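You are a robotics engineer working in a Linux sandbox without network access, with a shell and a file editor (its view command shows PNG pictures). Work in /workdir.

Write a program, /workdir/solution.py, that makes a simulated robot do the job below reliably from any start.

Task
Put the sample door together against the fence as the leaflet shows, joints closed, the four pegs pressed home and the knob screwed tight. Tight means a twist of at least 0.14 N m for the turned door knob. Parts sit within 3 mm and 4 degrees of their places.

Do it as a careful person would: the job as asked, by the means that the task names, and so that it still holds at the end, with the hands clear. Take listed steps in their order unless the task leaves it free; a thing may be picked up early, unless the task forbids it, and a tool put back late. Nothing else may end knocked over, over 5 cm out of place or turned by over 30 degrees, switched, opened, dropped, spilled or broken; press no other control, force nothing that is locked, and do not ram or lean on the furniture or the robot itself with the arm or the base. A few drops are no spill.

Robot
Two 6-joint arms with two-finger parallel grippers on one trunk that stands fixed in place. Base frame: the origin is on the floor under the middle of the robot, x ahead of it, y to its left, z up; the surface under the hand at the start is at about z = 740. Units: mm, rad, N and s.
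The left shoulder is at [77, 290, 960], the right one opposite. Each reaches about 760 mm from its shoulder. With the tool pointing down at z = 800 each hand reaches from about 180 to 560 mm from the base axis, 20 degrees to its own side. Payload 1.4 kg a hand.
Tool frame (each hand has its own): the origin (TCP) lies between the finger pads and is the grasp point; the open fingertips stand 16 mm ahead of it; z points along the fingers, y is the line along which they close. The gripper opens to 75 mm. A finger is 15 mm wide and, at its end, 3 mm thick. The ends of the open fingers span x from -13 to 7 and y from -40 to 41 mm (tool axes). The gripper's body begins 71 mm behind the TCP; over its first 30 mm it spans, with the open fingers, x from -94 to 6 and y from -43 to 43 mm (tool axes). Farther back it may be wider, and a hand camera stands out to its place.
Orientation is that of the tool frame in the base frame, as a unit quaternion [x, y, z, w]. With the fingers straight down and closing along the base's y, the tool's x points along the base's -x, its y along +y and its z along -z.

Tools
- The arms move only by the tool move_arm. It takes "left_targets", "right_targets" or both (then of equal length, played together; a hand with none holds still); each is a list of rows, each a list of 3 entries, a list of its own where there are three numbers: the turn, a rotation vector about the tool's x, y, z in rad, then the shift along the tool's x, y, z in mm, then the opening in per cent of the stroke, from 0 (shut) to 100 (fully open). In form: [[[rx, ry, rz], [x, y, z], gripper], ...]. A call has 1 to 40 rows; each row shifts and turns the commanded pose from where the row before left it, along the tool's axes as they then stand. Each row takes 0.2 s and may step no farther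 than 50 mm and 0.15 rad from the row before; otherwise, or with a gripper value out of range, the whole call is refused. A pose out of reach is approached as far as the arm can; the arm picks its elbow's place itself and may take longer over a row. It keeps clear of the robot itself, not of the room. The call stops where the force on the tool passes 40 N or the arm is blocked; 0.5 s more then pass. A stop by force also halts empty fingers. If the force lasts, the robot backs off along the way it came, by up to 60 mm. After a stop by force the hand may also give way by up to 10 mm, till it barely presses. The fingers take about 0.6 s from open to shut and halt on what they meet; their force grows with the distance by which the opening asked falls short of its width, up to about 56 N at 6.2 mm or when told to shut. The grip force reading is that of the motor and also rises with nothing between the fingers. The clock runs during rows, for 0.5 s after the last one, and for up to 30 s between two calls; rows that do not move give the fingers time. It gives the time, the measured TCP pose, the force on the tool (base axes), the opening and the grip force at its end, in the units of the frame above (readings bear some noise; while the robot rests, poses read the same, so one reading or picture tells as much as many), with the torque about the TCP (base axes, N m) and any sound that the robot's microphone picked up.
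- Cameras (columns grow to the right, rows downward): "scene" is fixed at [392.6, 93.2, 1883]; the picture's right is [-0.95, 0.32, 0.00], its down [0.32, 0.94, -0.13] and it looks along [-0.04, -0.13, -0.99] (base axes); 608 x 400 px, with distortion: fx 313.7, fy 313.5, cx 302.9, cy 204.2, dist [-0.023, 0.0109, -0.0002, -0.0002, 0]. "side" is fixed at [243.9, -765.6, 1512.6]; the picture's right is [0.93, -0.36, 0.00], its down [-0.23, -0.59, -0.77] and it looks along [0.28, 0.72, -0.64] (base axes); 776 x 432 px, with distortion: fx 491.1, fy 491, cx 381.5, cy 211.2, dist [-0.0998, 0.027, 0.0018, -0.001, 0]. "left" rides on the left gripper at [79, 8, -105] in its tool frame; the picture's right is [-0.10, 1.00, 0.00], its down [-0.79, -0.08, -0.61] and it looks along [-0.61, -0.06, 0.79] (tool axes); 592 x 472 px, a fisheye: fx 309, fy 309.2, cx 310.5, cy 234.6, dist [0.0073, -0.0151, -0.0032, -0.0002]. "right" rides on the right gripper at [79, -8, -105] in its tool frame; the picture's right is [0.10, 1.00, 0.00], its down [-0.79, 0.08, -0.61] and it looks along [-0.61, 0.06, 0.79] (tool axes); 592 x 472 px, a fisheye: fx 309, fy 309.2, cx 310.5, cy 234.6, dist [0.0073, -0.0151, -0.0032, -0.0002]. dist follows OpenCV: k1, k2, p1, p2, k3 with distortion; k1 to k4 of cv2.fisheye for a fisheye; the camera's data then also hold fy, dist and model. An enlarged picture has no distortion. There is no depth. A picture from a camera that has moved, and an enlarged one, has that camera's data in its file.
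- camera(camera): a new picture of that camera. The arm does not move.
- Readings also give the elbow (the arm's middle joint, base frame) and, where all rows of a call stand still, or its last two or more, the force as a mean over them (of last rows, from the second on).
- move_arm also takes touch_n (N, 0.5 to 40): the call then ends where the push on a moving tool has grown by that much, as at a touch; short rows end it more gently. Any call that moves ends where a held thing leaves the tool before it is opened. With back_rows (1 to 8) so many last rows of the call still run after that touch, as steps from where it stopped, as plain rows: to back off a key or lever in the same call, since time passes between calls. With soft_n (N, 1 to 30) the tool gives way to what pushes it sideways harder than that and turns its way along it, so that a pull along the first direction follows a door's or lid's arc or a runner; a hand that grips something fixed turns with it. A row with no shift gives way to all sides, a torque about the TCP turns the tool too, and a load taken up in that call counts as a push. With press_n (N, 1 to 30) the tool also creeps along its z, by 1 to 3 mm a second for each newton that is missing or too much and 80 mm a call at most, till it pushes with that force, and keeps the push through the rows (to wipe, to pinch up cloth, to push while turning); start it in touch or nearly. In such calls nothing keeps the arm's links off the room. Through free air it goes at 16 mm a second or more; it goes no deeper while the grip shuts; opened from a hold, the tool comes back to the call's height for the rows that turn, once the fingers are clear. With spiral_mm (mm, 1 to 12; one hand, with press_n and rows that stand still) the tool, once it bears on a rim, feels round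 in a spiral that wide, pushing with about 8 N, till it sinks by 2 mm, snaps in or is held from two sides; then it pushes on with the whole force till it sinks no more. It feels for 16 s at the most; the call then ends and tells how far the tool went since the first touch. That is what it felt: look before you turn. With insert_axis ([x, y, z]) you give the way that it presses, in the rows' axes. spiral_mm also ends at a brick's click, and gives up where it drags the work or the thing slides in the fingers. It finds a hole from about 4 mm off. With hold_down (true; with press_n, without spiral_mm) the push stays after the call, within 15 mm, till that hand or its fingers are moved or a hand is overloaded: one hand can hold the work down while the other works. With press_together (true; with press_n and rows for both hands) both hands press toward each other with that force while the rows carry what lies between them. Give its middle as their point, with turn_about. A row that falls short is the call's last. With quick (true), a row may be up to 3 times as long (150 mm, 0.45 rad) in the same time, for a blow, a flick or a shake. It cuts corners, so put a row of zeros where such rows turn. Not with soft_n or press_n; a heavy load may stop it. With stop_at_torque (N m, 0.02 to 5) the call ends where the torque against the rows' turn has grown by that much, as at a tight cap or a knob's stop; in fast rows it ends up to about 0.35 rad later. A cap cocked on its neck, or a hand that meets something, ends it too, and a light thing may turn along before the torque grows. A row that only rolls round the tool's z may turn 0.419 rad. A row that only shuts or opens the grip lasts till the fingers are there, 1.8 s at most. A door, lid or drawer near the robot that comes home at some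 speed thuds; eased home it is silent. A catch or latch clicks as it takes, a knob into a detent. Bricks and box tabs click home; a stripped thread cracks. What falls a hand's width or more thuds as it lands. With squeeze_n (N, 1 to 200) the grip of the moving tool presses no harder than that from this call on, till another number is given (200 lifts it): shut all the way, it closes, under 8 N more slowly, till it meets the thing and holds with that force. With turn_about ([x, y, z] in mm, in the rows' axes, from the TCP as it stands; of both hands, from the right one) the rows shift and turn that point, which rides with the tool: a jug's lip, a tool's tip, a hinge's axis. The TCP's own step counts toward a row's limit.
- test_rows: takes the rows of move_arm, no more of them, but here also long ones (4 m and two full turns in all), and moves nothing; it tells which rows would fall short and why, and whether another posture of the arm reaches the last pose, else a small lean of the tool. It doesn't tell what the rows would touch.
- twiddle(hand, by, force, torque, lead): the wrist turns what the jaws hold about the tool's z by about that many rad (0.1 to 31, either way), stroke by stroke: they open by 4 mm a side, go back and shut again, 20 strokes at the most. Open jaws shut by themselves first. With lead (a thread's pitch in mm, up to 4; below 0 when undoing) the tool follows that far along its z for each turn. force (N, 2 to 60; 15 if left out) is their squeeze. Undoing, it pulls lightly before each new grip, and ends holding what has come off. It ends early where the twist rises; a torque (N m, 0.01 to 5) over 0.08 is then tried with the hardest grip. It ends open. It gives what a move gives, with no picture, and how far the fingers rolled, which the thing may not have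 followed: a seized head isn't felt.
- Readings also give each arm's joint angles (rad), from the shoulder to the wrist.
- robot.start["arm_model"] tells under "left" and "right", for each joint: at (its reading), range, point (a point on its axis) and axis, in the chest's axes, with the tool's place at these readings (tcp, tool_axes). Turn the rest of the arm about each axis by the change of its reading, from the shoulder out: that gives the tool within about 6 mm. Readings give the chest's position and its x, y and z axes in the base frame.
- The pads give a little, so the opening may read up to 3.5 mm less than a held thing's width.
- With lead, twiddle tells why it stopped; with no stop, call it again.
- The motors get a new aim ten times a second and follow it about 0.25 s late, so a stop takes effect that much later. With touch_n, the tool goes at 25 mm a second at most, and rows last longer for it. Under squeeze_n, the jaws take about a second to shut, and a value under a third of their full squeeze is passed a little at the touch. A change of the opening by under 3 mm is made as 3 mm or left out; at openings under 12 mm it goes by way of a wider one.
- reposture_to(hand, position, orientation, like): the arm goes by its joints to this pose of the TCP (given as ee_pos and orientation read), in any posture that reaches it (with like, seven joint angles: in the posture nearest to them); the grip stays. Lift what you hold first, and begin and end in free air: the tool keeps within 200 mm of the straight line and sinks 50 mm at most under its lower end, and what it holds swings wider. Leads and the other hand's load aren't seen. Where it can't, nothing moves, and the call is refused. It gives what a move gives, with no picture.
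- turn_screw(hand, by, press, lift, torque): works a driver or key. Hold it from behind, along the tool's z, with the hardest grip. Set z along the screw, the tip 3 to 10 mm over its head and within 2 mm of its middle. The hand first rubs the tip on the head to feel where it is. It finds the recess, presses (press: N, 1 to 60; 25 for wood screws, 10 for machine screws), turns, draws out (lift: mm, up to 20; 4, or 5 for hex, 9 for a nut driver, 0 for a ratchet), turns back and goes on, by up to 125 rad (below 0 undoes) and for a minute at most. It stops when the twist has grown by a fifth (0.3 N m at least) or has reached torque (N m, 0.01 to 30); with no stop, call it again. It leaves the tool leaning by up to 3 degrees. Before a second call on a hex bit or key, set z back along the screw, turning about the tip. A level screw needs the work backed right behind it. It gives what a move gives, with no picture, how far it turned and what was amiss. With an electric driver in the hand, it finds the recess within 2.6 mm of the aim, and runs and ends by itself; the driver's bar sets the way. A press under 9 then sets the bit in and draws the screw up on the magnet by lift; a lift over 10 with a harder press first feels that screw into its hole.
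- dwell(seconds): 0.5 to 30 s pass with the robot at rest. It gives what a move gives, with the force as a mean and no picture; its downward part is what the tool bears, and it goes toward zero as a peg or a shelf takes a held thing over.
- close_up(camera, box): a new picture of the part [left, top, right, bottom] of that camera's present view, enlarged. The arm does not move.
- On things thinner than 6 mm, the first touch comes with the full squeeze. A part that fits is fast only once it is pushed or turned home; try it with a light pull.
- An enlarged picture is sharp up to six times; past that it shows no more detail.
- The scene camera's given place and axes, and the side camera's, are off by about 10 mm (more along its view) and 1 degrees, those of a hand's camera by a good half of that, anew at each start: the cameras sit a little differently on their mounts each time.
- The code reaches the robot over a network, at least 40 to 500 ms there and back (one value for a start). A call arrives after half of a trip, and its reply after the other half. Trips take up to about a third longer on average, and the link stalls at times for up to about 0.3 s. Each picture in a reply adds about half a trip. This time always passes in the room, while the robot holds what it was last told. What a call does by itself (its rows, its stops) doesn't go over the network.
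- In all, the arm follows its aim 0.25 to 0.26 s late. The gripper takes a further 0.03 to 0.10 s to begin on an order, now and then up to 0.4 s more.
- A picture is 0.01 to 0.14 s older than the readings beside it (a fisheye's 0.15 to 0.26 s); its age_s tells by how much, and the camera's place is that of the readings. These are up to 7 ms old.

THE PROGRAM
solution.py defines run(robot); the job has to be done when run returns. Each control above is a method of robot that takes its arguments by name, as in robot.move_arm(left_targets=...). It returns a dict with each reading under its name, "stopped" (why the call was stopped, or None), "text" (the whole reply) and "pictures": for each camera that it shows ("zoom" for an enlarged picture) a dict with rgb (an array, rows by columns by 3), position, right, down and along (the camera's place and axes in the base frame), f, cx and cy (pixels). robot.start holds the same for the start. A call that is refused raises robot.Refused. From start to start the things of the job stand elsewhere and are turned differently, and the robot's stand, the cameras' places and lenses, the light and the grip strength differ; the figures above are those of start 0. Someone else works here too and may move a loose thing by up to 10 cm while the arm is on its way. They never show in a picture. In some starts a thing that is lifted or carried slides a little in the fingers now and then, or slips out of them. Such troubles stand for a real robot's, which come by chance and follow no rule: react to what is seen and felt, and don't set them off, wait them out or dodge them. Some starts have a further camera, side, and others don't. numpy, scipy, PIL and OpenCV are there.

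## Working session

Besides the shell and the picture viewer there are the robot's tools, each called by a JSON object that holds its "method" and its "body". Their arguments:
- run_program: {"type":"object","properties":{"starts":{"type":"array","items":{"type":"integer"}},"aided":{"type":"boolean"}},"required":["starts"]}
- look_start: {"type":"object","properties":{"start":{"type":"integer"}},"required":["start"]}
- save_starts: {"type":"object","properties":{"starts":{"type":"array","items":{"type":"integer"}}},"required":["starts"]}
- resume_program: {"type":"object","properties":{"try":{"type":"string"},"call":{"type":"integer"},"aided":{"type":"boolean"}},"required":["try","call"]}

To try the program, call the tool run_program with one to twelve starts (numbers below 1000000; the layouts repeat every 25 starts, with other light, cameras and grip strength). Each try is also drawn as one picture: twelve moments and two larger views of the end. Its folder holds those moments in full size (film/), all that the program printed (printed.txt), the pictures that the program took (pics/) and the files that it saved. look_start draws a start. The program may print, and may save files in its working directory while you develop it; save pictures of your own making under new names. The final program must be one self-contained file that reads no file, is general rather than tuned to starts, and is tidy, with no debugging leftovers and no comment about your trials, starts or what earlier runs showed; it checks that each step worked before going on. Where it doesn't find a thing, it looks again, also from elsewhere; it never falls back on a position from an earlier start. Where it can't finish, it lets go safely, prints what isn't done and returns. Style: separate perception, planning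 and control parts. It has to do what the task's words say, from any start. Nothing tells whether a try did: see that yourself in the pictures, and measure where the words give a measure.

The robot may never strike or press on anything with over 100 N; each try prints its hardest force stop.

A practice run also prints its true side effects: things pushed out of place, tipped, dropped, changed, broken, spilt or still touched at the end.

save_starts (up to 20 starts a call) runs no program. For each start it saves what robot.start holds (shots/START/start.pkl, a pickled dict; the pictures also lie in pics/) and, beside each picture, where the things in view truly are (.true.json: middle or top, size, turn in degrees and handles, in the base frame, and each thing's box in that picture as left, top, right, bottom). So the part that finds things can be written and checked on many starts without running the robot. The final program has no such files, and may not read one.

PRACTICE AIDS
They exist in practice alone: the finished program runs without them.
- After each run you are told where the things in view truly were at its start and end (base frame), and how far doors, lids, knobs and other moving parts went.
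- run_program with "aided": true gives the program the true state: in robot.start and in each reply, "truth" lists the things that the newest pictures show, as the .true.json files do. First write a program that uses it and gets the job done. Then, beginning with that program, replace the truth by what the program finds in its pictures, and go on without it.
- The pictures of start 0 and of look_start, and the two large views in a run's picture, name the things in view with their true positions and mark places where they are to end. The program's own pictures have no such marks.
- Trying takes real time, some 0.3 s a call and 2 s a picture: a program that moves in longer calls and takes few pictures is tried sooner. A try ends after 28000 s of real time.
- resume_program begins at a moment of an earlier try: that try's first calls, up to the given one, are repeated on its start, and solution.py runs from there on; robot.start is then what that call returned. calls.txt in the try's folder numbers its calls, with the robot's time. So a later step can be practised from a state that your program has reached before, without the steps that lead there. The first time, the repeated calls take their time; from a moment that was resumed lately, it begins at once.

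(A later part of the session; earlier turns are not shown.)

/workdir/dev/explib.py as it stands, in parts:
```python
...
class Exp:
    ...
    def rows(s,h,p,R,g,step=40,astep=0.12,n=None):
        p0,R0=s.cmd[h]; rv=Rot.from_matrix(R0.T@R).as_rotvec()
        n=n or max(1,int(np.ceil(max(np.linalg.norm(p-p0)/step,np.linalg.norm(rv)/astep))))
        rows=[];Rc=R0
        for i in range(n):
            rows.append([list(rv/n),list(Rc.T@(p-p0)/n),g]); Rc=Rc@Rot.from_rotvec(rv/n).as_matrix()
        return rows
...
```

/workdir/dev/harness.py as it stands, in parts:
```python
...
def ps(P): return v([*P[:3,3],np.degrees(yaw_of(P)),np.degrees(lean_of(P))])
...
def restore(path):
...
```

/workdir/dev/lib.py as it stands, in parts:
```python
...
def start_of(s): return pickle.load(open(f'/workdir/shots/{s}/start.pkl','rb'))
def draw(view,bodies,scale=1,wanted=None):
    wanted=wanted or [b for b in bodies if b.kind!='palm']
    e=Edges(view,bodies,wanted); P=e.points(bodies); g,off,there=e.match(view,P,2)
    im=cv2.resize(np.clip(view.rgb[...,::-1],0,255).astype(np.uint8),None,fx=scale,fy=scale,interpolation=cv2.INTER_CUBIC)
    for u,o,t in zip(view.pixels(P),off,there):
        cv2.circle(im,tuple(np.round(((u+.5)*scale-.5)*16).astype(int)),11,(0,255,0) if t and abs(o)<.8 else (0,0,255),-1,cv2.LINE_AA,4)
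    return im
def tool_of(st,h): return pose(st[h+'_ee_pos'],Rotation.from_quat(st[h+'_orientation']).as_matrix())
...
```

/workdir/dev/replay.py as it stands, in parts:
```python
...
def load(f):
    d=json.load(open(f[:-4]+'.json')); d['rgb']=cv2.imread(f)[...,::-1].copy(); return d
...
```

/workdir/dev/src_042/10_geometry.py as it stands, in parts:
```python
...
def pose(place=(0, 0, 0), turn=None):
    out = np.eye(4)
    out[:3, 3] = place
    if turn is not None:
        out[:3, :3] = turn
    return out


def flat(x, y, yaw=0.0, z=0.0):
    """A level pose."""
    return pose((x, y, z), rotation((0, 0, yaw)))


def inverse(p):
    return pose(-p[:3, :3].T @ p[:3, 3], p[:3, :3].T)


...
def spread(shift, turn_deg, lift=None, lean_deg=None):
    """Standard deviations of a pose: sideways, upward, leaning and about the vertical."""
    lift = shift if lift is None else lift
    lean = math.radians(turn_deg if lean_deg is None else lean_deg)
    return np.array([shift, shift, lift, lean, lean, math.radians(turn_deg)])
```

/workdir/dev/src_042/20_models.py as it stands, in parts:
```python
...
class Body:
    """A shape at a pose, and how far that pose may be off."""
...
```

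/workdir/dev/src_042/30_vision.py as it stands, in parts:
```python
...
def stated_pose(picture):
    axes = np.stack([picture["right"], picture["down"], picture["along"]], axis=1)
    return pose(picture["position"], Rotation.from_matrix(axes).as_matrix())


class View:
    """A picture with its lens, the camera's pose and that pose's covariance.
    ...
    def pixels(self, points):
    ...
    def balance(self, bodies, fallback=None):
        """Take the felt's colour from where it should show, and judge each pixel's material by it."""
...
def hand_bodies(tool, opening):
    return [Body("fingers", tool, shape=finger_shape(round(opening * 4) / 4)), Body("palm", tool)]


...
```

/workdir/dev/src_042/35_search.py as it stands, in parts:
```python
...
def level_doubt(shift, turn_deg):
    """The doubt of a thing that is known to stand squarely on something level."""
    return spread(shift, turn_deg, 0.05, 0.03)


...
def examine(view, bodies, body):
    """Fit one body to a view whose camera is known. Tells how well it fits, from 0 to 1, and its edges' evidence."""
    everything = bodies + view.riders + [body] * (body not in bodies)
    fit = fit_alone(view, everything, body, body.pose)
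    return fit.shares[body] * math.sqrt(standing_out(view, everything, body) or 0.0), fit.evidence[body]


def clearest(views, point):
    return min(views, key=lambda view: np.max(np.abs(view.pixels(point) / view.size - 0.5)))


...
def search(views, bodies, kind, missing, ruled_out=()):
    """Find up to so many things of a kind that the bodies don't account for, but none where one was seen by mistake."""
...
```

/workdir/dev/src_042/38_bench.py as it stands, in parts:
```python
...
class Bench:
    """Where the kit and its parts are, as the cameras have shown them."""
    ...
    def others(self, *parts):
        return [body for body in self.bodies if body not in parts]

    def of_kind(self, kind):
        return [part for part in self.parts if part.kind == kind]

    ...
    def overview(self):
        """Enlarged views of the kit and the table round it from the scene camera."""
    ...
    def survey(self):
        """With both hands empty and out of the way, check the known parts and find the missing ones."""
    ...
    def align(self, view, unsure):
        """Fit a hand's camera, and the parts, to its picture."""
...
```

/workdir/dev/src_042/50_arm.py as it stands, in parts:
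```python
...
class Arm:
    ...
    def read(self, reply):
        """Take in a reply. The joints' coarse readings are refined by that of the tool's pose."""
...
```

```bash
cd /workdir && sed -n 45,100p runs/043_start505/calls.txt | awk '{printf "%s:%s:%s ", $1,$2,$4}'; echo; ls runs/043_start505/pics | grep png | sed -n 15,50p | tr '\n' ' '; cat dev/mont.py; cat dev/replay.py; cat dev/lib.py | head -60
```

```text
45:96.4:close_up 46:102.8:move_arm 47:102.9:camera 48:105.2:move_arm 49:107.9:move_arm 50:109.8:move_arm 51:111.7:move_arm 52:113.2:move_arm 53:114.5:move_arm 54:115.8:move_arm 55:117.8:move_arm 56:118.0:camera 57:123.1:move_arm 58:123.3:camera 59:127.5:move_arm 60:129.4:move_arm 61:129.6:camera 62:132.2:move_arm 63:133.4:move_arm 64:133.6:camera 65:135.8:move_arm 66:137.7:move_arm 67:138.8:move_arm 68:140.1:move_arm 69:144.6:move_arm 70:144.8:camera 71:145.4:close_up 72:145.7:close_up 73:146.1:close_up 74:158.3:move_arm 75:158.4:camera 76:161.7:move_arm 77:163.6:move_arm 78:163.8:camera 79:166.2:move_arm 80:168.0:move_arm 81:168.1:camera 82:170.3:move_arm 83:172.7:move_arm 84:173.4:move_arm 85:177.9:move_arm 86:178.1:camera 87:178.7:close_up 88:179.0:close_up 89:179.4:close_up 90:191.4:move_arm 91:191.6:camera 92:195.6:move_arm 93:197.5:move_arm 94:197.6:camera 95:200.0:move_arm 96:201.3:move_arm 97:201.5:camera 98:203.8:move_arm 99:205.7:move_arm 100:205.9:camera 
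028_right.png 033_right.png 037_right.png 039_right.png 044_right.png 050_right.png 053_scene.png 054_zoom.png 055_zoom.png 056_zoom.png 059_right.png 070_right.png 073_right.png 076_right.png 080_right.png 087_scene.png 088_zoom.png 089_zoom.png 090_zoom.png 093_right.png 096_right.png 100_right.png 106_scene.png 107_zoom.png 108_zoom.png 109_zoom.png 112_right.png 115_right.png 118_right.png 122_right.png 127_right.png 130_right.png 134_right.png 137_right.png 140_right.png 143_right.png import sys,cv2,numpy as np
out=sys.argv[1]; cols=int(sys.argv[2]); ims=[cv2.imread(f) for f in sys.argv[3:]]
H=max(i.shape[0] for i in ims);W=max(i.shape[1] for i in ims)
rows=-(-len(ims)//cols); M=np.zeros((rows*H,cols*W,3),np.uint8)
for k,i in enumerate(ims):
    y,x=k//cols*H,k%cols*W; M[y:y+i.shape[0],x:x+i.shape[1]]=i
    cv2.putText(M,sys.argv[3+k].split('/')[-1][:-4],(x+3,y+14),0,0.5,(0,255,255),1)
cv2.imwrite(out,M)
"""rebuild the hand view of a logged look: rv(run, look_number) -> job, view"""
import sys; sys.path.insert(0,'/workdir/dev')
from harness import *
import glob,re
def load(f):
    d=json.load(open(f[:-4]+'.json')); d['rgb']=cv2.imread(f)[...,::-1].copy(); return d
def rv(run,n,opening=75):
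    L=open(f'/workdir/runs/{run}/log.txt').read()
    m=re.search(rf'\[(\d+)\] look #{n} ([lr]) \(([^)]*)\)',L); call=int(m[1]); x,y,z,h,t=map(float,m[3].split())
    cps=sorted(int(re.findall(r'cp_(\d+)',f)[0]) for f in glob.glob(f'/workdir/runs/{run}/cp_*.pkl'))
    arm=restore(f'{run}/cp_{cps[-1]}.pkl').worker.arms['lr'.index(m[2])]
    j=restore(f'{run}/cp_{max([c for c in cps if c<call],default=cps[0])}.pkl')
    k=sum(1 for l in open(f'/workdir/runs/{run}/calls.txt') if int(l.split()[0])<=call and l.split()[3] in('camera','close_up'))
    f=[f for f in sorted(glob.glob(f'/workdir/runs/{run}/pics/*.png'),key=lambda f:int(f.split('/')[-1].split('_')[0])) if '/000_' not in f][k-1]
    tool=pose((x,y,z),rotation((0,0,np.radians(h)))@rotation((0,-np.radians(t),0))@DOWN)
    view=View(load(f),tool@arm.mount,np.diag(spread(1,0.7)**2),hand_bodies(tool,opening))
    b=j.bench; view.balance(b.bodies+view.riders,b.felt.get(arm.side)); b.align(view,[])
    return j,view
"""dev: load all src files into one namespace"""
import glob as _g
for _f in sorted(_g.glob('/workdir/src/*.py')): exec(compile(open(_f).read(),_f,'exec'))
import pickle,json,sys,time
np.set_printoptions(precision=2,suppress=True,linewidth=200)
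KINDS={'tongued stile':'tongued stile','grooved stile':'grooved stile','tenoned rail':'rail','tongued board':'board','walnut peg':'peg','turned door knob':'knob'}
def truth_things(s):
    T={}
    for f in _g.glob(f'/workdir/shots/{s%25}/pics/*.true.json'):
        for t in json.load(open(f))['things']: T[(t['name'],tuple(t['centre']))]=t
    return list(T.values())
def truth_world(things,K=None):
    if K is None:
        k=[t for t in things if 'kit' in t['name']][0]['centre']; K=flat(k[0],k[1],0,757)
    B=[Body('kit',np.eye(4))]
    for t in things:
        if t['name'] not in KINDS: continue
        kind=KINDS[t['name']]; sh=SHAPES[kind]; c=carry(inverse(K),t['centre'])
        yaw=np.radians(t['yaw']+(-90 if kind=='tongued stile' else 90)); R=rotation((0,0,yaw))
        if t['tilt']>2: R=rotation((0,-np.radians(t['tilt']),0))@R
        P=pose(c-R@sh.middle,R)
        if t['tilt']<=2: P[2,3]=t['foot_top_z'][0]-757
        B.append(Body(kind,P))
    return K,B
def start_of(s): return pickle.load(open(f'/workdir/shots/{s}/start.pkl','rb'))
def draw(view,bodies,scale=1,wanted=None):
    wanted=wanted or [b for b in bodies if b.kind!='palm']
    e=Edges(view,bodies,wanted); P=e.points(bodies); g,off,there=e.match(view,P,2)
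    im=cv2.resize(np.clip(view.rgb[...,::-1],0,255).astype(np.uint8),None,fx=scale,fy=scale,interpolation=cv2.INTER_CUBIC)
    for u,o,t in zip(view.pixels(P),off,there):
        cv2.circle(im,tuple(np.round(((u+.5)*scale-.5)*16).astype(int)),11,(0,255,0) if t and abs(o)<.8 else (0,0,255),-1,cv2.LINE_AA,4)
    return im
def tool_of(st,h): return pose(st[h+'_ee_pos'],Rotation.from_quat(st[h+'_orientation']).as_matrix())
def classes(v):
    col={PINE:(150,230,240),CEDAR:(40,60,230),WALNUT:(200,0,200),FELT:(200,120,0),BLACK:(0,0,0),STEEL:(128,128,128),UNKNOWN:(128,128,128),TABLE:(255,255,255),DESK_MAT:(0,120,0)}
    return sum(v.belief[m][...,None]*np.array(c) for m,c in col.items()).clip(0,255).astype(np.uint8)
```

```bash
cd /workdir/runs/043_start505/pics && python3 /workdir/dev/mont.py /tmp/m.png 3 059_right.png 070_right.png 073_right.png 076_right.png 080_right.png 089_zoom.png && python3 -c "
import cv2; m=cv2.imread('/tmp/m.png'); print(m.shape); cv2.imwrite('/tmp/m.png',cv2.resize(m,None,fx=.7,fy=.7,interpolation=cv2.INTER_AREA))"
```

```text
(944, 1824, 3)
```

View /tmp/m.png

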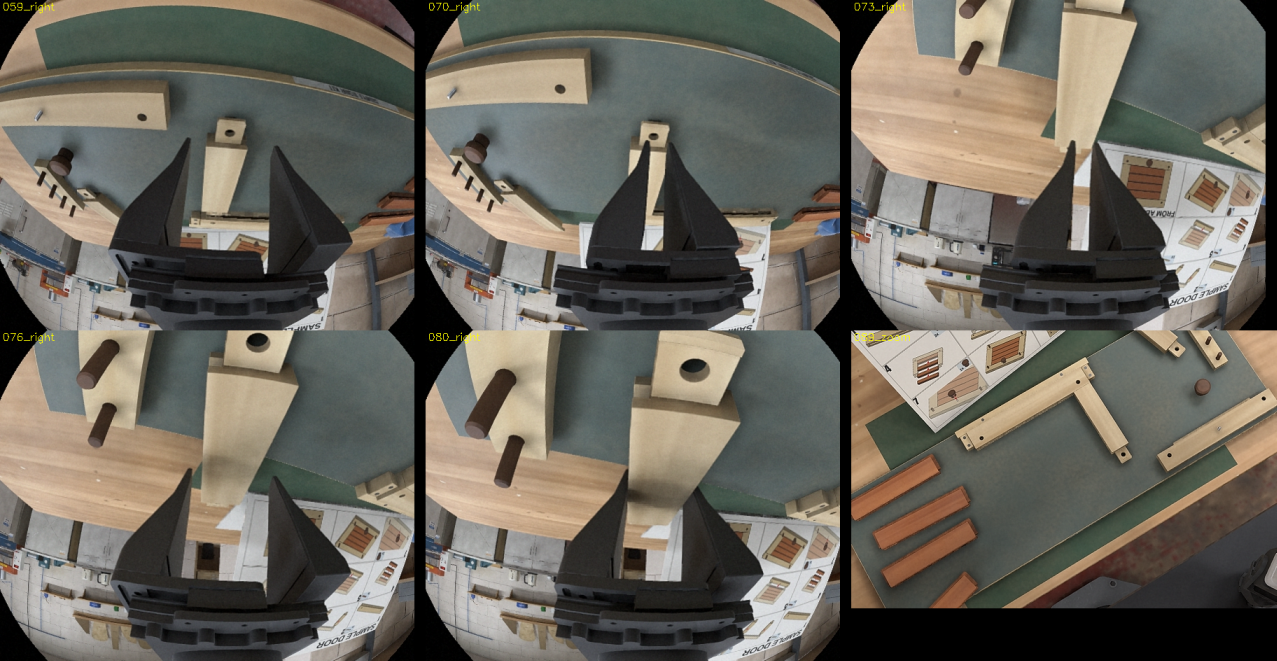

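```bash
cd /workdir/runs/043_start505 && cat > /workdir/dev/piclist.py <<'E'
import sys,glob
run=sys.argv[1]; calls=[l.split() for l in open(f'/workdir/runs/{run}/calls.txt')]
pics=[f for f in sorted(glob.glob(f'/workdir/runs/{run}/pics/*.png'),key=lambda f:int(f.split('/')[-1].split('_')[0])) if '/000_' not in f]
cc=[c for c in calls if c[3] in('camera','close_up')]
a,b=float(sys.argv[2]),float(sys.argv[3])
print(' '.join(f"{c[0]}@{c[1]}:{p.split('/')[-1][:-4]}" for c,p in zip(cc,pics) if a<=float(c[1])<=b))
E
python3 /workdir/dev/piclist.py 043_start505 170 620
```

```text
86@178.1:106_scene 87@178.7:107_zoom 88@179.0:108_zoom 89@179.4:109_zoom 91@191.6:112_right 94@197.6:115_right 97@201.5:118_right 100@205.9:122_right 104@215.3:127_right 107@219.7:130_right 111@225.3:134_right 113@228.6:137_right 116@232.3:140_right 119@236.3:143_right 123@246.3:148_right 126@250.6:151_right 130@254.6:155_right 135@259.5:161_right 140@266.2:166_right 142@271.4:168_right 144@274.8:171_right 146@278.1:173_right 149@281.7:176_right 152@285.6:179_right 155@289.7:183_right 158@294.7:186_right 162@300.2:190_right 170@308.6:199_right 182@322.9:212_right 185@327.1:215_right 189@332.4:219_right 198@341.9:229_right 207@351.5:238_right 220@371.8:252_scene 221@372.4:253_zoom 222@372.7:254_zoom 223@373.1:255_zoom 225@385.5:257_right 228@389.3:260_right 231@392.9:264_right 235@398.2:268_right 238@402.6:271_right 240@405.2:273_right 244@412.6:277_right 246@421.4:280_scene 247@422.1:281_zoom 248@422.4:282_zoom 249@422.8:283_zoom 251@434.7:285_right 253@438.5:287_right 256@442.1:290_right 262@449.4:297_right 265@454.1:300_right 267@456.8:302_right 271@465.0:306_right 273@473.1:309_scene 274@473.8:310_zoom 275@474.1:311_zoom 276@474.5:312_zoom 278@482.7:314_right 281@486.7:317_right 285@492.5:321_right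 288@496.9:324_right 290@499.6:327_right 294@508.4:331_right 296@515.4:333_scene 297@516.0:334_zoom 298@516.3:335_zoom 299@516.7:336_zoom 301@526.9:338_right 304@530.8:341_right 309@536.9:346_right 312@541.1:349_right 315@545.3:353_right 319@553.8:357_right 321@560.0:359_scene 322@560.5:360_zoom 323@560.9:361_zoom 324@561.3:362_zoom 326@574.1:364_right 329@586.9:367_right 332@591.1:371_right 335@595.7:374_right 338@600.2:377_right 341@604.5:380_right 345@613.0:384_right 347@619.5:386_scene
```

```bash
cd /workdir/runs/043_start505/pics && python3 /workdir/dev/mont.py /tmp/m.png 4 108_zoom.png 183_right.png 186_right.png 190_right.png 199_right.png 212_right.png 215_right.png 219_right.png 229_right.png 238_right.png 254_zoom.png 282_zoom.png && python3 -c "
import cv2; m=cv2.imread('/tmp/m.png'); print(m.shape); cv2.imwrite('/tmp/m.png',cv2.resize(m,None,fx=.62,fy=.62,interpolation=cv2.INTER_AREA))"
```

```text
(1416, 2432, 3)
```

View /tmp/m.png

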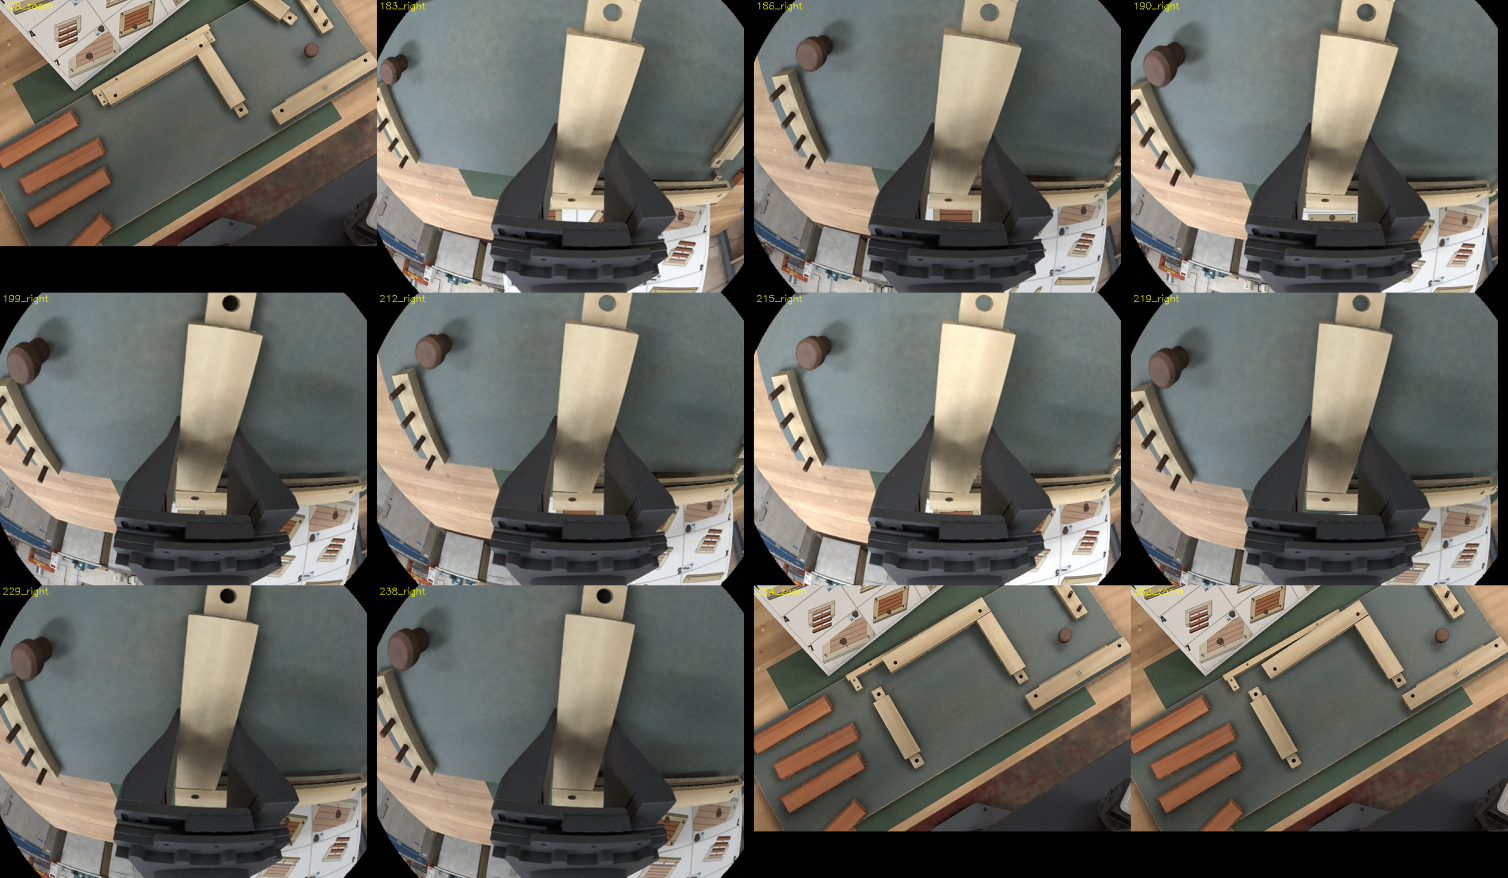

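```bash
cd /workdir/runs/043_start505/pics && python3 /workdir/dev/mont.py /tmp/m.png 4 134_right.png 143_right.png 148_right.png 151_right.png 155_right.png 161_right.png 166_right.png 168_right.png 171_right.png 173_right.png 176_right.png 179_right.png && python3 -c "
import cv2; m=cv2.imread('/tmp/m.png'); print(m.shape); cv2.imwrite('/tmp/m.png',cv2.resize(m,None,fx=.62,fy=.62,interpolation=cv2.INTER_AREA))"
```

```text
(1416, 2368, 3)
```

View /tmp/m.png

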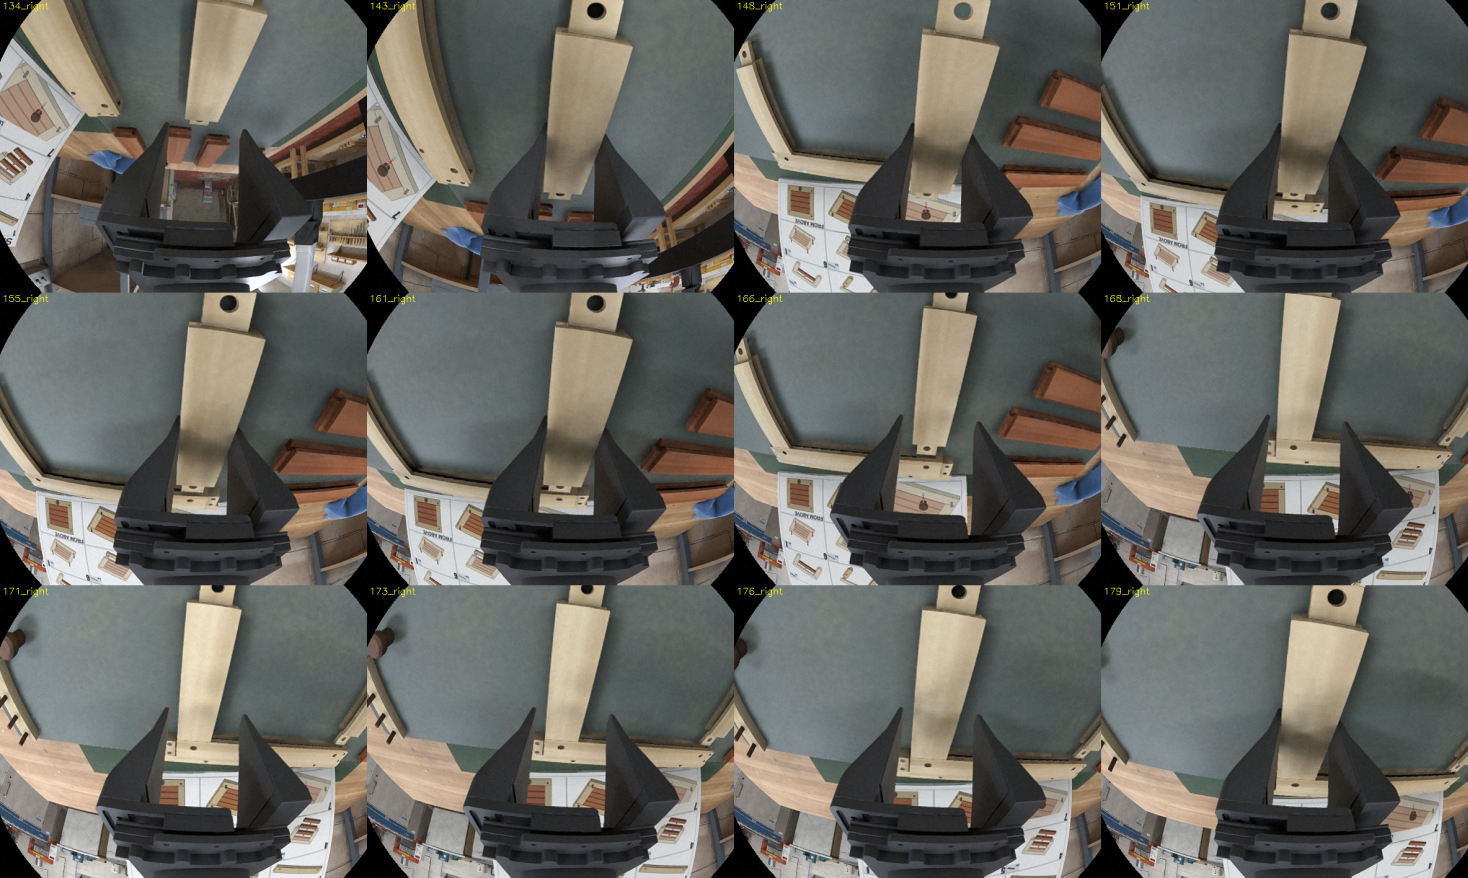

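```bash
cd /workdir && grep -h "heard" runs/042_start4*/log.txt | grep -oE "'heard', '[^']*'" | sort | uniq -c; for r in 042_start415 042_start409; do grep -E "heard|=====" runs/$r/log.txt | cut -c1-110 | head -40; done | cut -c1-100 | grep -B1 heard | head -30; echo; grep -H -B2 "left the tool" runs/0[34]*/log.txt | grep -vE "TROUBLE|^--" | sed -E 's/runs\///; s/\/log.txt//' | cut -c1-175 | head -40
```

```text
     48 'heard', 'snap'
[435] ===== pressing peg 1 home t=830 real=1221
[467] move_arm [('heard', 'snap')]
[471] ===== pressing peg 2 home t=889 real=1308
[522] move_arm {'quick': True} STOP: None [('t', 978.8), ('heard', 'snap')]
--
[540] ===== pressing peg 3 home t=1006 real=1477
[575] move_arm [('heard', 'snap')]
[579] ===== pressing peg 4 home t=1070 real=1572
[609] move_arm {'quick': True} STOP: None [('t', 1117.9), ('heard', 'snap')]
--
[398] ===== pressing peg 1 home t=719 real=1074
[430] move_arm {'quick': True} STOP: None [('t', 763.5), ('heard', 'snap')]
[434] ===== pressing peg 2 home t=768 real=1154
[491] move_arm [('heard', 'snap')]
--
[515] ===== pressing peg 3 home t=892 real=1330
[545] move_arm [('heard', 'snap')]
[549] ===== pressing peg 4 home t=946 real=1421
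[583] move_arm {'quick': True} STOP: None [('t', 996.5), ('heard', 'snap')]

031_start11-[299] look #71 r (-75.4 109.3 21.6 -0.1 19.9) sh 0.73/863 d(0.3 -0.5 -0.3 -0.0 0.1 -0.0) n1
031_start11-[300] settle 1x left (-0.3 -0.2 -1.0 -0.3 -0.1 1.0)
031_start11:[301] move_arm {} STOP: stopped in row 2 (right hand): the held thing left the tool; the commanded pose is now the measured one [('t', 648.5)]
031_start12-[94] line (-121.3 -29.2 40.8 -90.0 9.9) err (0.7 -1.4 4.8 -0.3 -0.3 -0.1) F(-0.7 -0.8 -2.5) load (-122.3 -29.6 14.7 90.0 0.8)
031_start12-[95] line (-122.0 -27.8 73.1 -89.9 9.6) err (-0.6 -0.0 2.8 -0.1 -0.1 -0.0) F(0.1 -0.1 -2.0) load (-121.7 -29.5 48.9 90.0 0.9)
031_start12:[96] move_arm {} STOP: stopped in row 8 (left hand): the held thing left the tool; the commanded pose is now the measured one [('t', 176.0)]
031_start12-[146] line (-114.3 252.1 72.2 89.8 19.7) err (2.6 -0.1 1.9 0.1 -0.5 -0.1) F(-0.3 -0.3 -2.0) load (-119.3 305.5 49.8 -0.3 0.7)
031_start12-[147] look #39 l (-117.0 252.0 69.4 90.0 19.5) sh 0.57/1498 d(-0.0 -0.1 -0.9 -0.1 0.1 0.1) n1 | board (-119.4 305.4 48.8 -0.1 0.8) 0.45/447 T(-0.2 -0.4 0.2 0.0 1.0
031_start12:[148] move_arm {} STOP: stopped in row 20 (left hand): the held thing left the tool; the commanded pose is now the measured one [('t', 270.7)]
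031_start12-[380] look #90 l (-78.4 109.9 22.9 -0.2 27.1) sh 0.68/1007 d(0.3 0.3 -0.1 0.0 0.1 -0.1) n1
031_start12-[384] settle 4x left (-0.3 0.6 -1.9 -0.1 0.4 1.1)
031_start12:[385] move_arm {} STOP: stopped in row 2 (left hand): the held thing left the tool; the commanded pose is now the measured one [('t', 676.6)]
031_start15-[343] look #81 l (-78.8 -110.7 23.2 0.1 35.3) sh 0.78/840 d(-0.0 0.2 0.3 0.1 -0.1 0.0) n1
031_start15-[347] settle 4x left (0.1 0.0 -1.3 0.2 -1.0 0.9)
031_start15:[348] move_arm {} STOP: stopped in row 2 (left hand): the held thing left the tool; the commanded pose is now the measured one [('t', 666.0)]
031_start3-[315] line (-77.1 109.9 21.2 -0.0 27.0) err (0.3 -0.4 -0.9 0.2 -0.1 -0.1) F(0.6 -1.1 1.2)
031_start3-[316] look #75 l (-76.8 110.3 21.9 -0.1 26.9) sh 0.77/822 d(0.6 0.0 -0.2 0.1 0.0 -0.2) n1
031_start3:[317] move_arm {} STOP: stopped in row 2 (left hand): the held thing left the tool; the commanded pose is now the measured one [('t', 637.7)]
031_start3-[339] look #78 l (-74.6 -109.8 19.9 0.3 26.8) sh 0.78/906 d(-0.2 1.1 -1.5 0.2 0.1 -0.0) n1
031_start3-[342] settle 3x left (-1.4 -0.2 0.3 -0.2 0.2 -0.7)
031_start3:[343] move_arm {} STOP: stopped in row 2 (left hand): the held thing left the tool; the commanded pose is now the measured one [('t', 684.8)]
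031_start8-[411] look #100 r (-74.0 110.3 21.8 -0.2 27.1) sh 0.81/700 d(1.6 -1.3 -0.5 0.1 -0.1 -0.2) n1
031_start8-[414] settle 3x left (-0.9 0.4 -0.2 -0.4 -0.5 1.1)
031_start8:[415] move_arm {} STOP: stopped in row 2 (right hand): the held thing left the tool; the commanded pose is now the measured one [('t', 808.0)]
037_start105-[325] look #76 r (-74.7 -110.7 21.9 -0.1 20.1) sh 0.80/1081 d(0.5 -0.2 -0.4 0.1 0.0 -0.1) n1
037_start105-[327] settle 2x left (-1.6 0.4 -1.0 -0.4 0.3 0.7)
037_start105:[328] move_arm {} STOP: stopped in row 2 (right hand): the held thing left the tool; the commanded pose is now the measured one [('t', 776.6), ('stops so far', 1)
037_start105-[362] look #86 r (-73.1 109.9 22.0 -0.3 20.5) sh 0.81/959 d(0.6 -0.2 -0.3 -0.1 -0.1 -0.1) n1
037_start105-[364] settle 2x left (-0.2 0.5 -0.8 -0.1 -0.1 1.2)
037_start105:[365] move_arm {} STOP: stopped in row 2 (right hand): the held thing left the tool; the commanded pose is now the measured one [('t', 852.4), ('stops so far', 1)
037_start108-[112] pick rail opening 37.5 force 55.0
037_start108-[113] line (39.0 -204.0 40.1 -0.0 20.1) err (0.4 0.3 2.5 0.1 -0.5 0.0) F(-0.7 1.0 -1.9) load (39.5 -204.2 17.6 -0.1 0.3)
037_start108:[114] move_arm {} STOP: stopped in row 6 (right hand): the held thing left the tool; the commanded pose is now the measured one [('t', 227.4)]
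037_start108-[160] pick rail opening 37.5 force 54.9
037_start108-[161] line (-77.1 34.4 41.7 -89.6 20.0) err (0.1 -1.0 6.6 0.0 0.2 0.1) F(-0.1 0.0 -3.5) load (-76.2 32.2 12.7 90.5 2.6)
037_start108:[162] move_arm {} STOP: stopped in row 7 (left hand): the held thing left the tool; the commanded pose is now the measured one [('t', 308.6)]
037_start112-[343] look #85 l (-75.4 108.5 23.1 -0.4 27.2) sh 0.73/878 d(0.8 -0.0 0.0 0.0 -0.1 -0.1) n1
037_start112-[344] settle 1x left (1.4 -0.1 -1.0 -0.6 -0.6 0.9)
037_start112:[345] move_arm {} STOP: stopped in row 2 (left hand): the held thing left the tool; the commanded pose is now the measured one [('t', 705.5)]
037_start113-[388] look #97 l (-75.0 108.4 22.2 0.1 20.2) sh 0.86/940 d(0.5 -0.0 0.2 -0.1 -0.1 -0.0) n1
```

```bash
cd /workdir && sed -n '/^class Arm/,$p' src/50_arm.py | sed -n 1,150p
```

```text
class Arm:
    """Moves one hand to true poses over the kit, in spite of soft joints with friction."""

    def __init__(self, robot, side):
        self.robot = robot
        self.side = side
        self.chain = Chain(robot.start, side)
        self.lag = Lag(self.chain)
        self.play = np.zeros(6)
        self.snaps = 0
        self.joints = np.array(robot.start[f"{side}_joint angles"])[JOINTS]
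        self.read(robot.start)
        self.find_command(SLIP_NOISE)
        self.grip = 100.0
        self.calibration = None
        self.stated_mount = inverse(self.reading) @ stated_pose(robot.start["pictures"][side])
        self.mount = None
        self.held = None
        self.hold = None
        self.parked = False

    def read(self, reply):
        """Take in a reply. The joints' coarse readings are refined by that of the tool's pose."""
        joints = np.array(reply[f"{self.side}_joint angles"])[JOINTS]
        tool = pose(reply[f"{self.side}_ee_pos"], Rotation.from_quat(reply[f"{self.side}_orientation"]).as_matrix())
        slopes = self.chain.jacobian(joints) / POSE_NOISE[:, None]
        joints += np.linalg.solve(slopes.T @ slopes + np.eye(6) / JOINT_NOISE ** 2,
                                  slopes.T @ (gap(self.chain.place(joints), tool) / POSE_NOISE))
        self.pass_through(joints)
        self.opening = reply[f"{self.side}_gripper_width"]
        self.reading = tool
        self.snaps += "snap" in str(reply.get("heard"))
        self.reply = reply

    def pass_through(self, joints):
        self.play = np.clip(self.play + (joints - self.joints) / PLAY, -1, 1)
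        self.joints = joints

    @property
    def tool(self):
        return self.calibration.tool(self.joints, self.play)

    @property
    def is_shut(self):
        return self.opening < 3

    @property
    def load(self):
        """The pose of what the hand holds."""
        return self.tool @ self.hold

    def joints_for(self, target, near=None):
        joints = self.calibration.joints(target, near, self.play)
        if self.chain.margin(joints) < 0:
            raise Trouble(f"the {self.side} arm can't reach {np.round(target[:3, 3])}")
        return joints

    def slopes(self, point, joints=None):
        """How a point of the tool shifts over the kit, and how the tool turns, with each joint."""
        slopes = self.chain.jacobian(self.joints if joints is None else joints, point)
        return twice(self.calibration.frames()[0][:3, :3].T) @ slopes

    def plunge(self, point):
        """Where a point of the tool goes for each mm of height as the shoulder alone turns."""
        way = self.slopes(point)[:3, SHOULDER]
        return way / way[2]

    def leaning(self, joints, force, point):
        """By how much the joints have to be led so that a point of the tool pushes with a force (and a torque, N mm)."""
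        return self.slopes(point, joints)[:len(force)].T @ force / STIFFNESS

    @property
    def twist(self):
        """The torque (N m) against a clockwise turn about the vertical, with the arm's own friction."""
        return self.reply[f"{self.side}_torque"][2]

    def row(self, target):
        """The row that takes the command to a pose, rounded as the robot takes it."""
        step = inverse(self.commanded) @ target
        turn, shift = rotation_vector(step[:3, :3]).round(4), step[:3, 3].round(1)
        self.commanded = self.commanded @ pose(shift, rotation(turn))
        return [turn.tolist(), shift.tolist(), float(self.grip)]

    def send(self, commands, rest=0, **options):
        """Run through joint commands, one a row, and stand still for some more rows."""
        rows, stride = [], 3.2 if options.get("quick") else 1
        for command in commands:
            whole = gap(self.commanded, self.chain.place(command))
            count = int(max(np.linalg.norm(whole[:3]) / 40, np.linalg.norm(whole[3:]) / 0.13) / stride) + 1
            rows += [self.row(self.chain.place(joints)) for joints in np.linspace(self.command, command, count + 1)[1:]]
            self.command = command
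        rows += [[[0, 0, 0], [0, 0, 0], float(self.grip)]] * rest
        for first in range(0, len(rows), 40):
            self.read(self.robot.move_arm(**{f"{self.side}_targets": rows[first:first + 40]}, **options))
            trouble = self.reply["stopped"] or any("out of reach" in key for key in self.reply)
            if trouble:
                self.find_command(2 * FRICTION_LAG)
            if trouble and (commands or self.held or "left the tool" not in str(self.reply["stopped"])):
                raise Trouble(f"the {self.side} arm stopped short: {self.reply['stopped'] or 'out of reach'}")
            if self.held and self.is_shut:
                raise Trouble(f"the {self.held.kind} has slipped out of the {self.side} hand")

    def find_command(self, doubt):
        """Where the robot has set the command by itself, take it to lie where the arm is."""
        self.command = self.joints + self.lag.lead(self.joints, 0)
        self.commanded = self.chain.place(self.command)
        self.lag.forget_command(self.joints, doubt)

    def run(self, path, force=None, point=TIP):
        """Follow a path of joint readings. Each joint that is to move is led by its lag, the others rest in the middle.

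        A move in touch has a force, with which a point of the tool pushes.
        """
        stops = np.vstack([self.joints, *path])
        directions = np.sign(np.diff(stops, axis=0)) * (np.abs(np.diff(stops, axis=0)) > 1e-5)
        if len(path) > 1:
            path, directions = stops, np.vstack([directions[0], directions])
        self.send([joints + self.lag.lead(joints, direction) + (0 if force is None else self.leaning(joints, force, point))
                   for joints, direction in zip(path, directions)], rest=1)
        moved = (self.joints - np.where(directions[-1] > 0, stops.min(axis=0), stops.max(axis=0))) * directions[-1]
        self.play = np.where(moved > 2 * PLAY, directions[-1], self.play)
        if force is None:
            slid, way = np.where(moved > SLIDING, directions[-1], 0), float(np.linalg.norm(self.joints - stops[0]))
            self.commanded = self.lag.learn(self.joints, self.command - self.joints, slid, way) @ self.commanded
            self.command = self.chain.solve(self.commanded, self.command)

    def swing(self, target, pace=30.0):
        """Go to a pose with the hand's height and lean kept even: straight with a load, else as the joints like best."""
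        start, goal = self.tool, self.joints_for(target)
        count = int(1.3 * max(np.linalg.norm(gap(start, target)[:3]), 300 * np.abs(goal - self.joints).max()) / pace) + 3
        shares = np.arange(1, count + 1) / count
        leans = [pose((0, 0, end[2, 3]), rotation((0, 0, -heading(end))) @ end[:3, :3]) for end in (start, target)]
        path = []
        for share in 0.3 * shares + 0.7 * (3 * shares ** 2 - 2 * shares ** 3):
            plain = self.joints + share * (goal - self.joints)
            tool = self.calibration.tool(plain, self.play)
            over = (blend(start, target, share) if self.held else tool)[:2, 3]
            even = self.calibration.joints(flat(*over, heading(tool)) @ blend(*leans, share), plain, self.play)
            path.append(even if self.chain.margin(even) > 0 else plain)
        self.run(path)
        if np.linalg.norm(self.error(target)[:3]) > 8:
            self.lag.forget_command(self.joints, 2 * FRICTION_LAG)

    def trace(self, targets, force=None, point=TIP):
        path = [self.joints]
        for target in targets:
            path.append(self.joints_for(target, path[-1]))
        self.run(path[1:], force, point)

    def line(self, target, pace=8.0, force=None, point=TIP):
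```

```bash
cd /workdir && python3 - <<'E'
import re,glob,collections
n=0; rows=[]
for f in sorted(glob.glob('runs/04[12]_start*/log.txt')):
    for l in open(f):
        if '] look #' in l:
            n+=1
            if ' LOW ' in l:
                lows=re.findall(r'(\w+)\(([-\d]+) ([-\d]+)\)([\d.]+)/(\d+)',l.split(' LOW ')[1])
                lows=[x for x in lows if abs(int(x[2]))<130 and x[0] in('groov','rail','tongu') and float(x[3])<0.25]
                if lows: rows.append((f[5:17],l.split(']')[0],re.search(r'sh (\S+)',l)[1],' '.join(f'{a}({b},{c}){d}/{e}' for a,b,c,d,e in lows)))
print(n,len(rows))
for r in rows[:45]: print(*r)
E
sed -n '/^    def line(self/,$p' src/50_arm.py | sed -n '/def drive/,/def dip/p' | head -50; grep -n "def " src/50_arm.py | tail -16 | tr -s ' ' | tr '\n' ';'
```

```text
3971 0
    def drive(self, start, end, direction, limit, tolerance, force):
        """Push something along with the fingertips, from one pose of the tool till they are close to another.

        The push grows as the hand is held back, up to a limit, and the hand is led back to its line as it strays.
        With a force, the push ends that much firmer.
        """
        length = gap(start @ pose(TIP), end @ pose(TIP))[:3] @ direction
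        push, lead = 0.0, np.zeros(3)
        for _ in range(40):
            left = self.error(end, TIP)[:3] @ direction
            if left < tolerance or push > limit:
                break
            rest = max(left - PUSHING_PACE, 0.3 * left - tolerance, 0)
            target = shifted(blend(end, start, min(rest / max(length, 0.01), 1)), *direction * min(length - rest, 0))
            self.line(shifted(target, *lead), 5, push * direction)
            error = self.error(target, TIP)[:3]
            give = direction @ self.slopes(TIP)[:3] @ self.leaning(self.joints, direction, TIP)
            push += 0.7 * (error @ direction) / give
            lead = np.clip(lead + 0.5 * (error - direction * (error @ direction)), -5, 5)
        if force and left < tolerance + 2:
            self.line(shifted(end, *(lead + direction)), 5, (np.clip(push, 0, 3) + force) * direction)

    def can_push(self, joints, force, point):
        """Whether the robot lets the command stay as far beyond the arm as this push needs."""
        lead = gap(self.chain.place(joints), self.chain.place(joints + self.leaning(joints, force, point)))
        return np.linalg.norm(lead[:3]) < 116 and np.linalg.norm(lead[3:]) < math.radians(15.3)

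    def push(self, joints, force, point):
        """Push on something fixed, which the tool touches with the joints at these readings."""
        self.send([joints + self.lag.lead(joints, 0) + self.leaning(joints, force, point)], rest=1)

    def thrust(self, joints, steady, peak, point):
        """From a steady push, push harder for a moment."""
        low, high = (joints + self.lag.lead(joints, 0) + self.leaning(joints, force, point) for force in (steady, peak))
        self.send([high, high, low, low], quick=True)

    def relax(self):
        self.run([self.joints], NO_FORCE)

    def error(self, target, point=(0, 0, 0)):
        """The step that would bring a point of the tool to where the target has it."""
        return gap(self.tool @ pose(point), target @ pose(point))

    def measure(self, tolerance, point, dipping):
        """Turns an error into shares of the tolerance. Before a dip, what counts sideways is where the dip would end."""
        scale = np.eye(6)
        if dipping:
            scale[:2, 2] = -self.plunge(point)[:2]
        return scale / tolerance[:, None]

380: def line(self, target, pace=8.0, force=None, point=TIP):;387: def orbit(self, start, centre, angle, rise=0.0, force=None):;393: def dip(self, depth, point):;398: def drive(self, start, end, direction, limit, tolerance, force):;420: def can_push(self, joints, force, point):;425: def push(self, joints, force, point):;429: def thrust(self, joints, steady, peak, point):;434: def relax(self):;437: def error(self, target, point=(0, 0, 0)):;441: def measure(self, tolerance, point, dipping):;448: def correction(self, error, measure, point):;460: def is_at(self, target, tolerance, point=(0, 0, 0), dipping=False):;463: def settle(self, target, tolerance, point=(0, 0, 0), dipping=False, tries=8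):;483: def set_opening(self, opening):;487: def shut(self, squeeze=FULL_SQUEEZE):;491: def picture(self):;
```

```bash
cd /workdir && cat > /tmp/t505.py <<'E'
import sys; sys.path.insert(0,'/workdir/dev')
from replay import *
run='runs/043_start505/pics/'
K=flat(460,-130,0,757)
j=restore('042_start420/cp_6.pkl') if False else None
class R:
    def __init__(s,files): s.f=list(files)
    def camera(s,camera): return {'pictures':{'scene':load(run+s.f.pop(0))}}
    def close_up(s,camera,box): return {'pictures':{'zoom':load(run+s.f.pop(0))}}
b=Bench(R(['001_scene.png']))
import glob
fs=sorted(os.path.basename(f) for f in glob.glob(run+'*.png'))
z=[f for f in fs if ('scene' in f or 'zoom' in f) and not f.startswith('000')]
b=Bench(R(z))
def show(): print(' '.join(f'{p.kind[:5]}{ps(p.pose)}' for p in b.parts if p.kind in('rail','grooved stile')))
b.survey(); show()
r=min(b.of_kind('rail'),key=lambda p:abs(p.pose[1,3]+205)); r.pose=flat(21,-111); r.doubt=level_doubt(.5,.3)
for k in range(3):
    b.survey(); show()
E
python3 /tmp/t505.py
```

```text
groov(112.0 0.0 0.0 0.0 0.0) rail(143.9 -294.5 0.0 -163.4 0.0) rail(39.3 -203.9 0.0 0.1 0.0)
groov(112.0 0.0 0.0 0.0 0.0) rail(143.9 -294.5 0.0 -163.4 0.0) rail(5.9 -111.4 0.0 0.4 0.0)
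groov(112.0 0.0 0.0 0.0 0.0) rail(146.0 -289.7 0.0 -162.3 0.0) rail(20.1 -111.1 -0.0 0.3 0.0)
groov(112.0 0.0 0.0 0.0 0.0) rail(140.7 -287.0 -0.0 -160.0 0.0) rail(20.1 -111.1 -0.0 0.3 0.0)
```

```bash
cd /workdir && cat >> /tmp/t505.py <<'E'
b=Bench(R(z)); b.survey(); r=min(b.of_kind('rail'),key=lambda p:abs(p.pose[1,3]+205)); r.pose=flat(21,-111); r.doubt=level_doubt(.5,.3)
views=b.overview()
for x in (21,):
    seen=Body('rail',flat(x,-111),level_doubt(1.5,1)); vw=clearest(views,r.middle)
    print(examine(vw,b.others(r),seen),ps(seen.pose))
    a=draw(vw,b.others(r)+[seen],2); r.pose=flat(21,-111); c=draw(vw,b.bodies,2)
    u=(vw.pixels(r.middle)*2).astype(int); cr=lambda i:i[max(u[1]-190,0):u[1]+190,u[0]-190:u[0]+190]
    cv2.imwrite('/tmp/m.png',np.hstack([cr(cv2.resize(vw.rgb[...,::-1].clip(0,255).astype(np.uint8),None,fx=2,fy=2,interpolation=cv2.INTER_CUBIC)),cr(a),cr(c)]))
E
python3 /tmp/t505.py | tail -1
```

```text
(np.float64(0.416643062115822), np.float64(8.5)) (6.0 -111.4 0.0 0.4 0.0)
```

View /tmp/m.png

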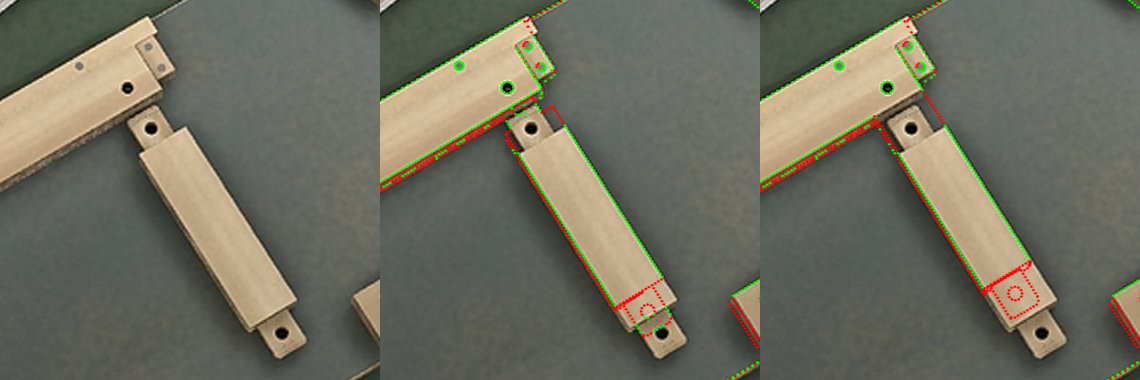

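```bash
cd /workdir && cat > /tmp/t505b.py <<'E'
exec(open('/tmp/t505.py').read().split("b.survey(); show()")[0])
b.survey(); r=min(b.of_kind('rail'),key=lambda p:abs(p.pose[1,3]+205)); r.pose=flat(21,-111); r.doubt=level_doubt(.5,.3)
o=[p for p in b.of_kind('rail') if p is not r][0]; b.parts.remove(o)
st=start_of(5); mount=inverse(tool_of(st,'right'))@stated_pose(st['pictures']['right'])
felt=None; ims=[]
for f,op in [('127',37),('130',37),('134',75),('137',54),('140',54),('143',37),('148',37),('151',37),('155',37),('161',37),('166',55),('168',55)]:
    pic=load(run+f+'_right.png'); cam=inverse(K)@stated_pose(pic)
    view=View(pic,cam,np.diag(spread(10,3)**2),hand_bodies(cam@inverse(mount),op)); view.balance(b.bodies+view.riders,felt)
    r.pose=flat(21,-111); r.doubt=level_doubt(.5,.3); keep={p:p.pose for p in b.parts}
    fit=b.align(view,[]); s=f'{f} sh {fit.share:.2f} rail {fit.shares[r]:.2f}/{fit.counts[r]} {ps(r.pose)}'
    if fit.counts[r]>60:
        seen=Body('rail',r.pose,level_doubt(6,3)); sc=examine(view,b.others(r),seen); s+=f' follow-> {sc[0]:.2f} {ps(seen.pose)}'
    print(s)
    for p in keep: p.pose=keep[p]
    ims.append(draw(view,b.bodies+view.riders,1))
cv2.imwrite('/tmp/m.png',np.hstack([ims[6],ims[7],ims[10]]))
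E
python3 /tmp/t505b.py
```

```text
127 sh 0.44 rail 0.00/0 (21.0 -111.0 0.0 0.0 0.0)
130 sh 0.44 rail 0.00/0 (21.0 -111.0 0.0 0.0 0.0)
134 sh 0.60 rail 0.00/0 (21.0 -111.0 0.0 0.0 0.0)
137 sh 0.63 rail 0.00/0 (21.0 -111.0 0.0 0.0 0.0)
140 sh 0.75 rail 0.00/0 (21.0 -111.0 0.0 0.0 0.0)
143 sh 0.64 rail 0.00/0 (21.0 -111.0 0.0 0.0 0.0)
148 sh 0.65 rail 0.78/291 (20.9 -110.9 -0.0 0.0 0.0) follow-> 0.71 (20.2 -110.9 -0.0 0.0 0.0)
151 sh 0.65 rail 0.76/237 (21.0 -111.0 -0.0 0.0 0.0) follow-> 0.71 (31.9 -111.0 -0.0 0.1 0.0)
155 sh 0.67 rail 0.82/202 (21.0 -111.0 -0.0 0.0 0.0) follow-> 0.67 (20.4 -110.9 -0.0 0.0 0.0)
161 sh 0.67 rail 0.77/207 (21.0 -110.9 -0.0 0.0 0.0) follow-> 0.71 (31.6 -110.9 -0.0 0.1 0.0)
166 sh 0.69 rail 0.81/281 (21.0 -111.0 -0.0 0.0 0.0) follow-> 0.73 (20.1 -111.0 -0.0 0.0 0.0)
168 sh 0.83 rail 0.92/136 (21.1 -110.8 -0.0 0.1 0.0) follow-> 0.88 (21.2 -110.8 -0.0 0.2 0.0)
```

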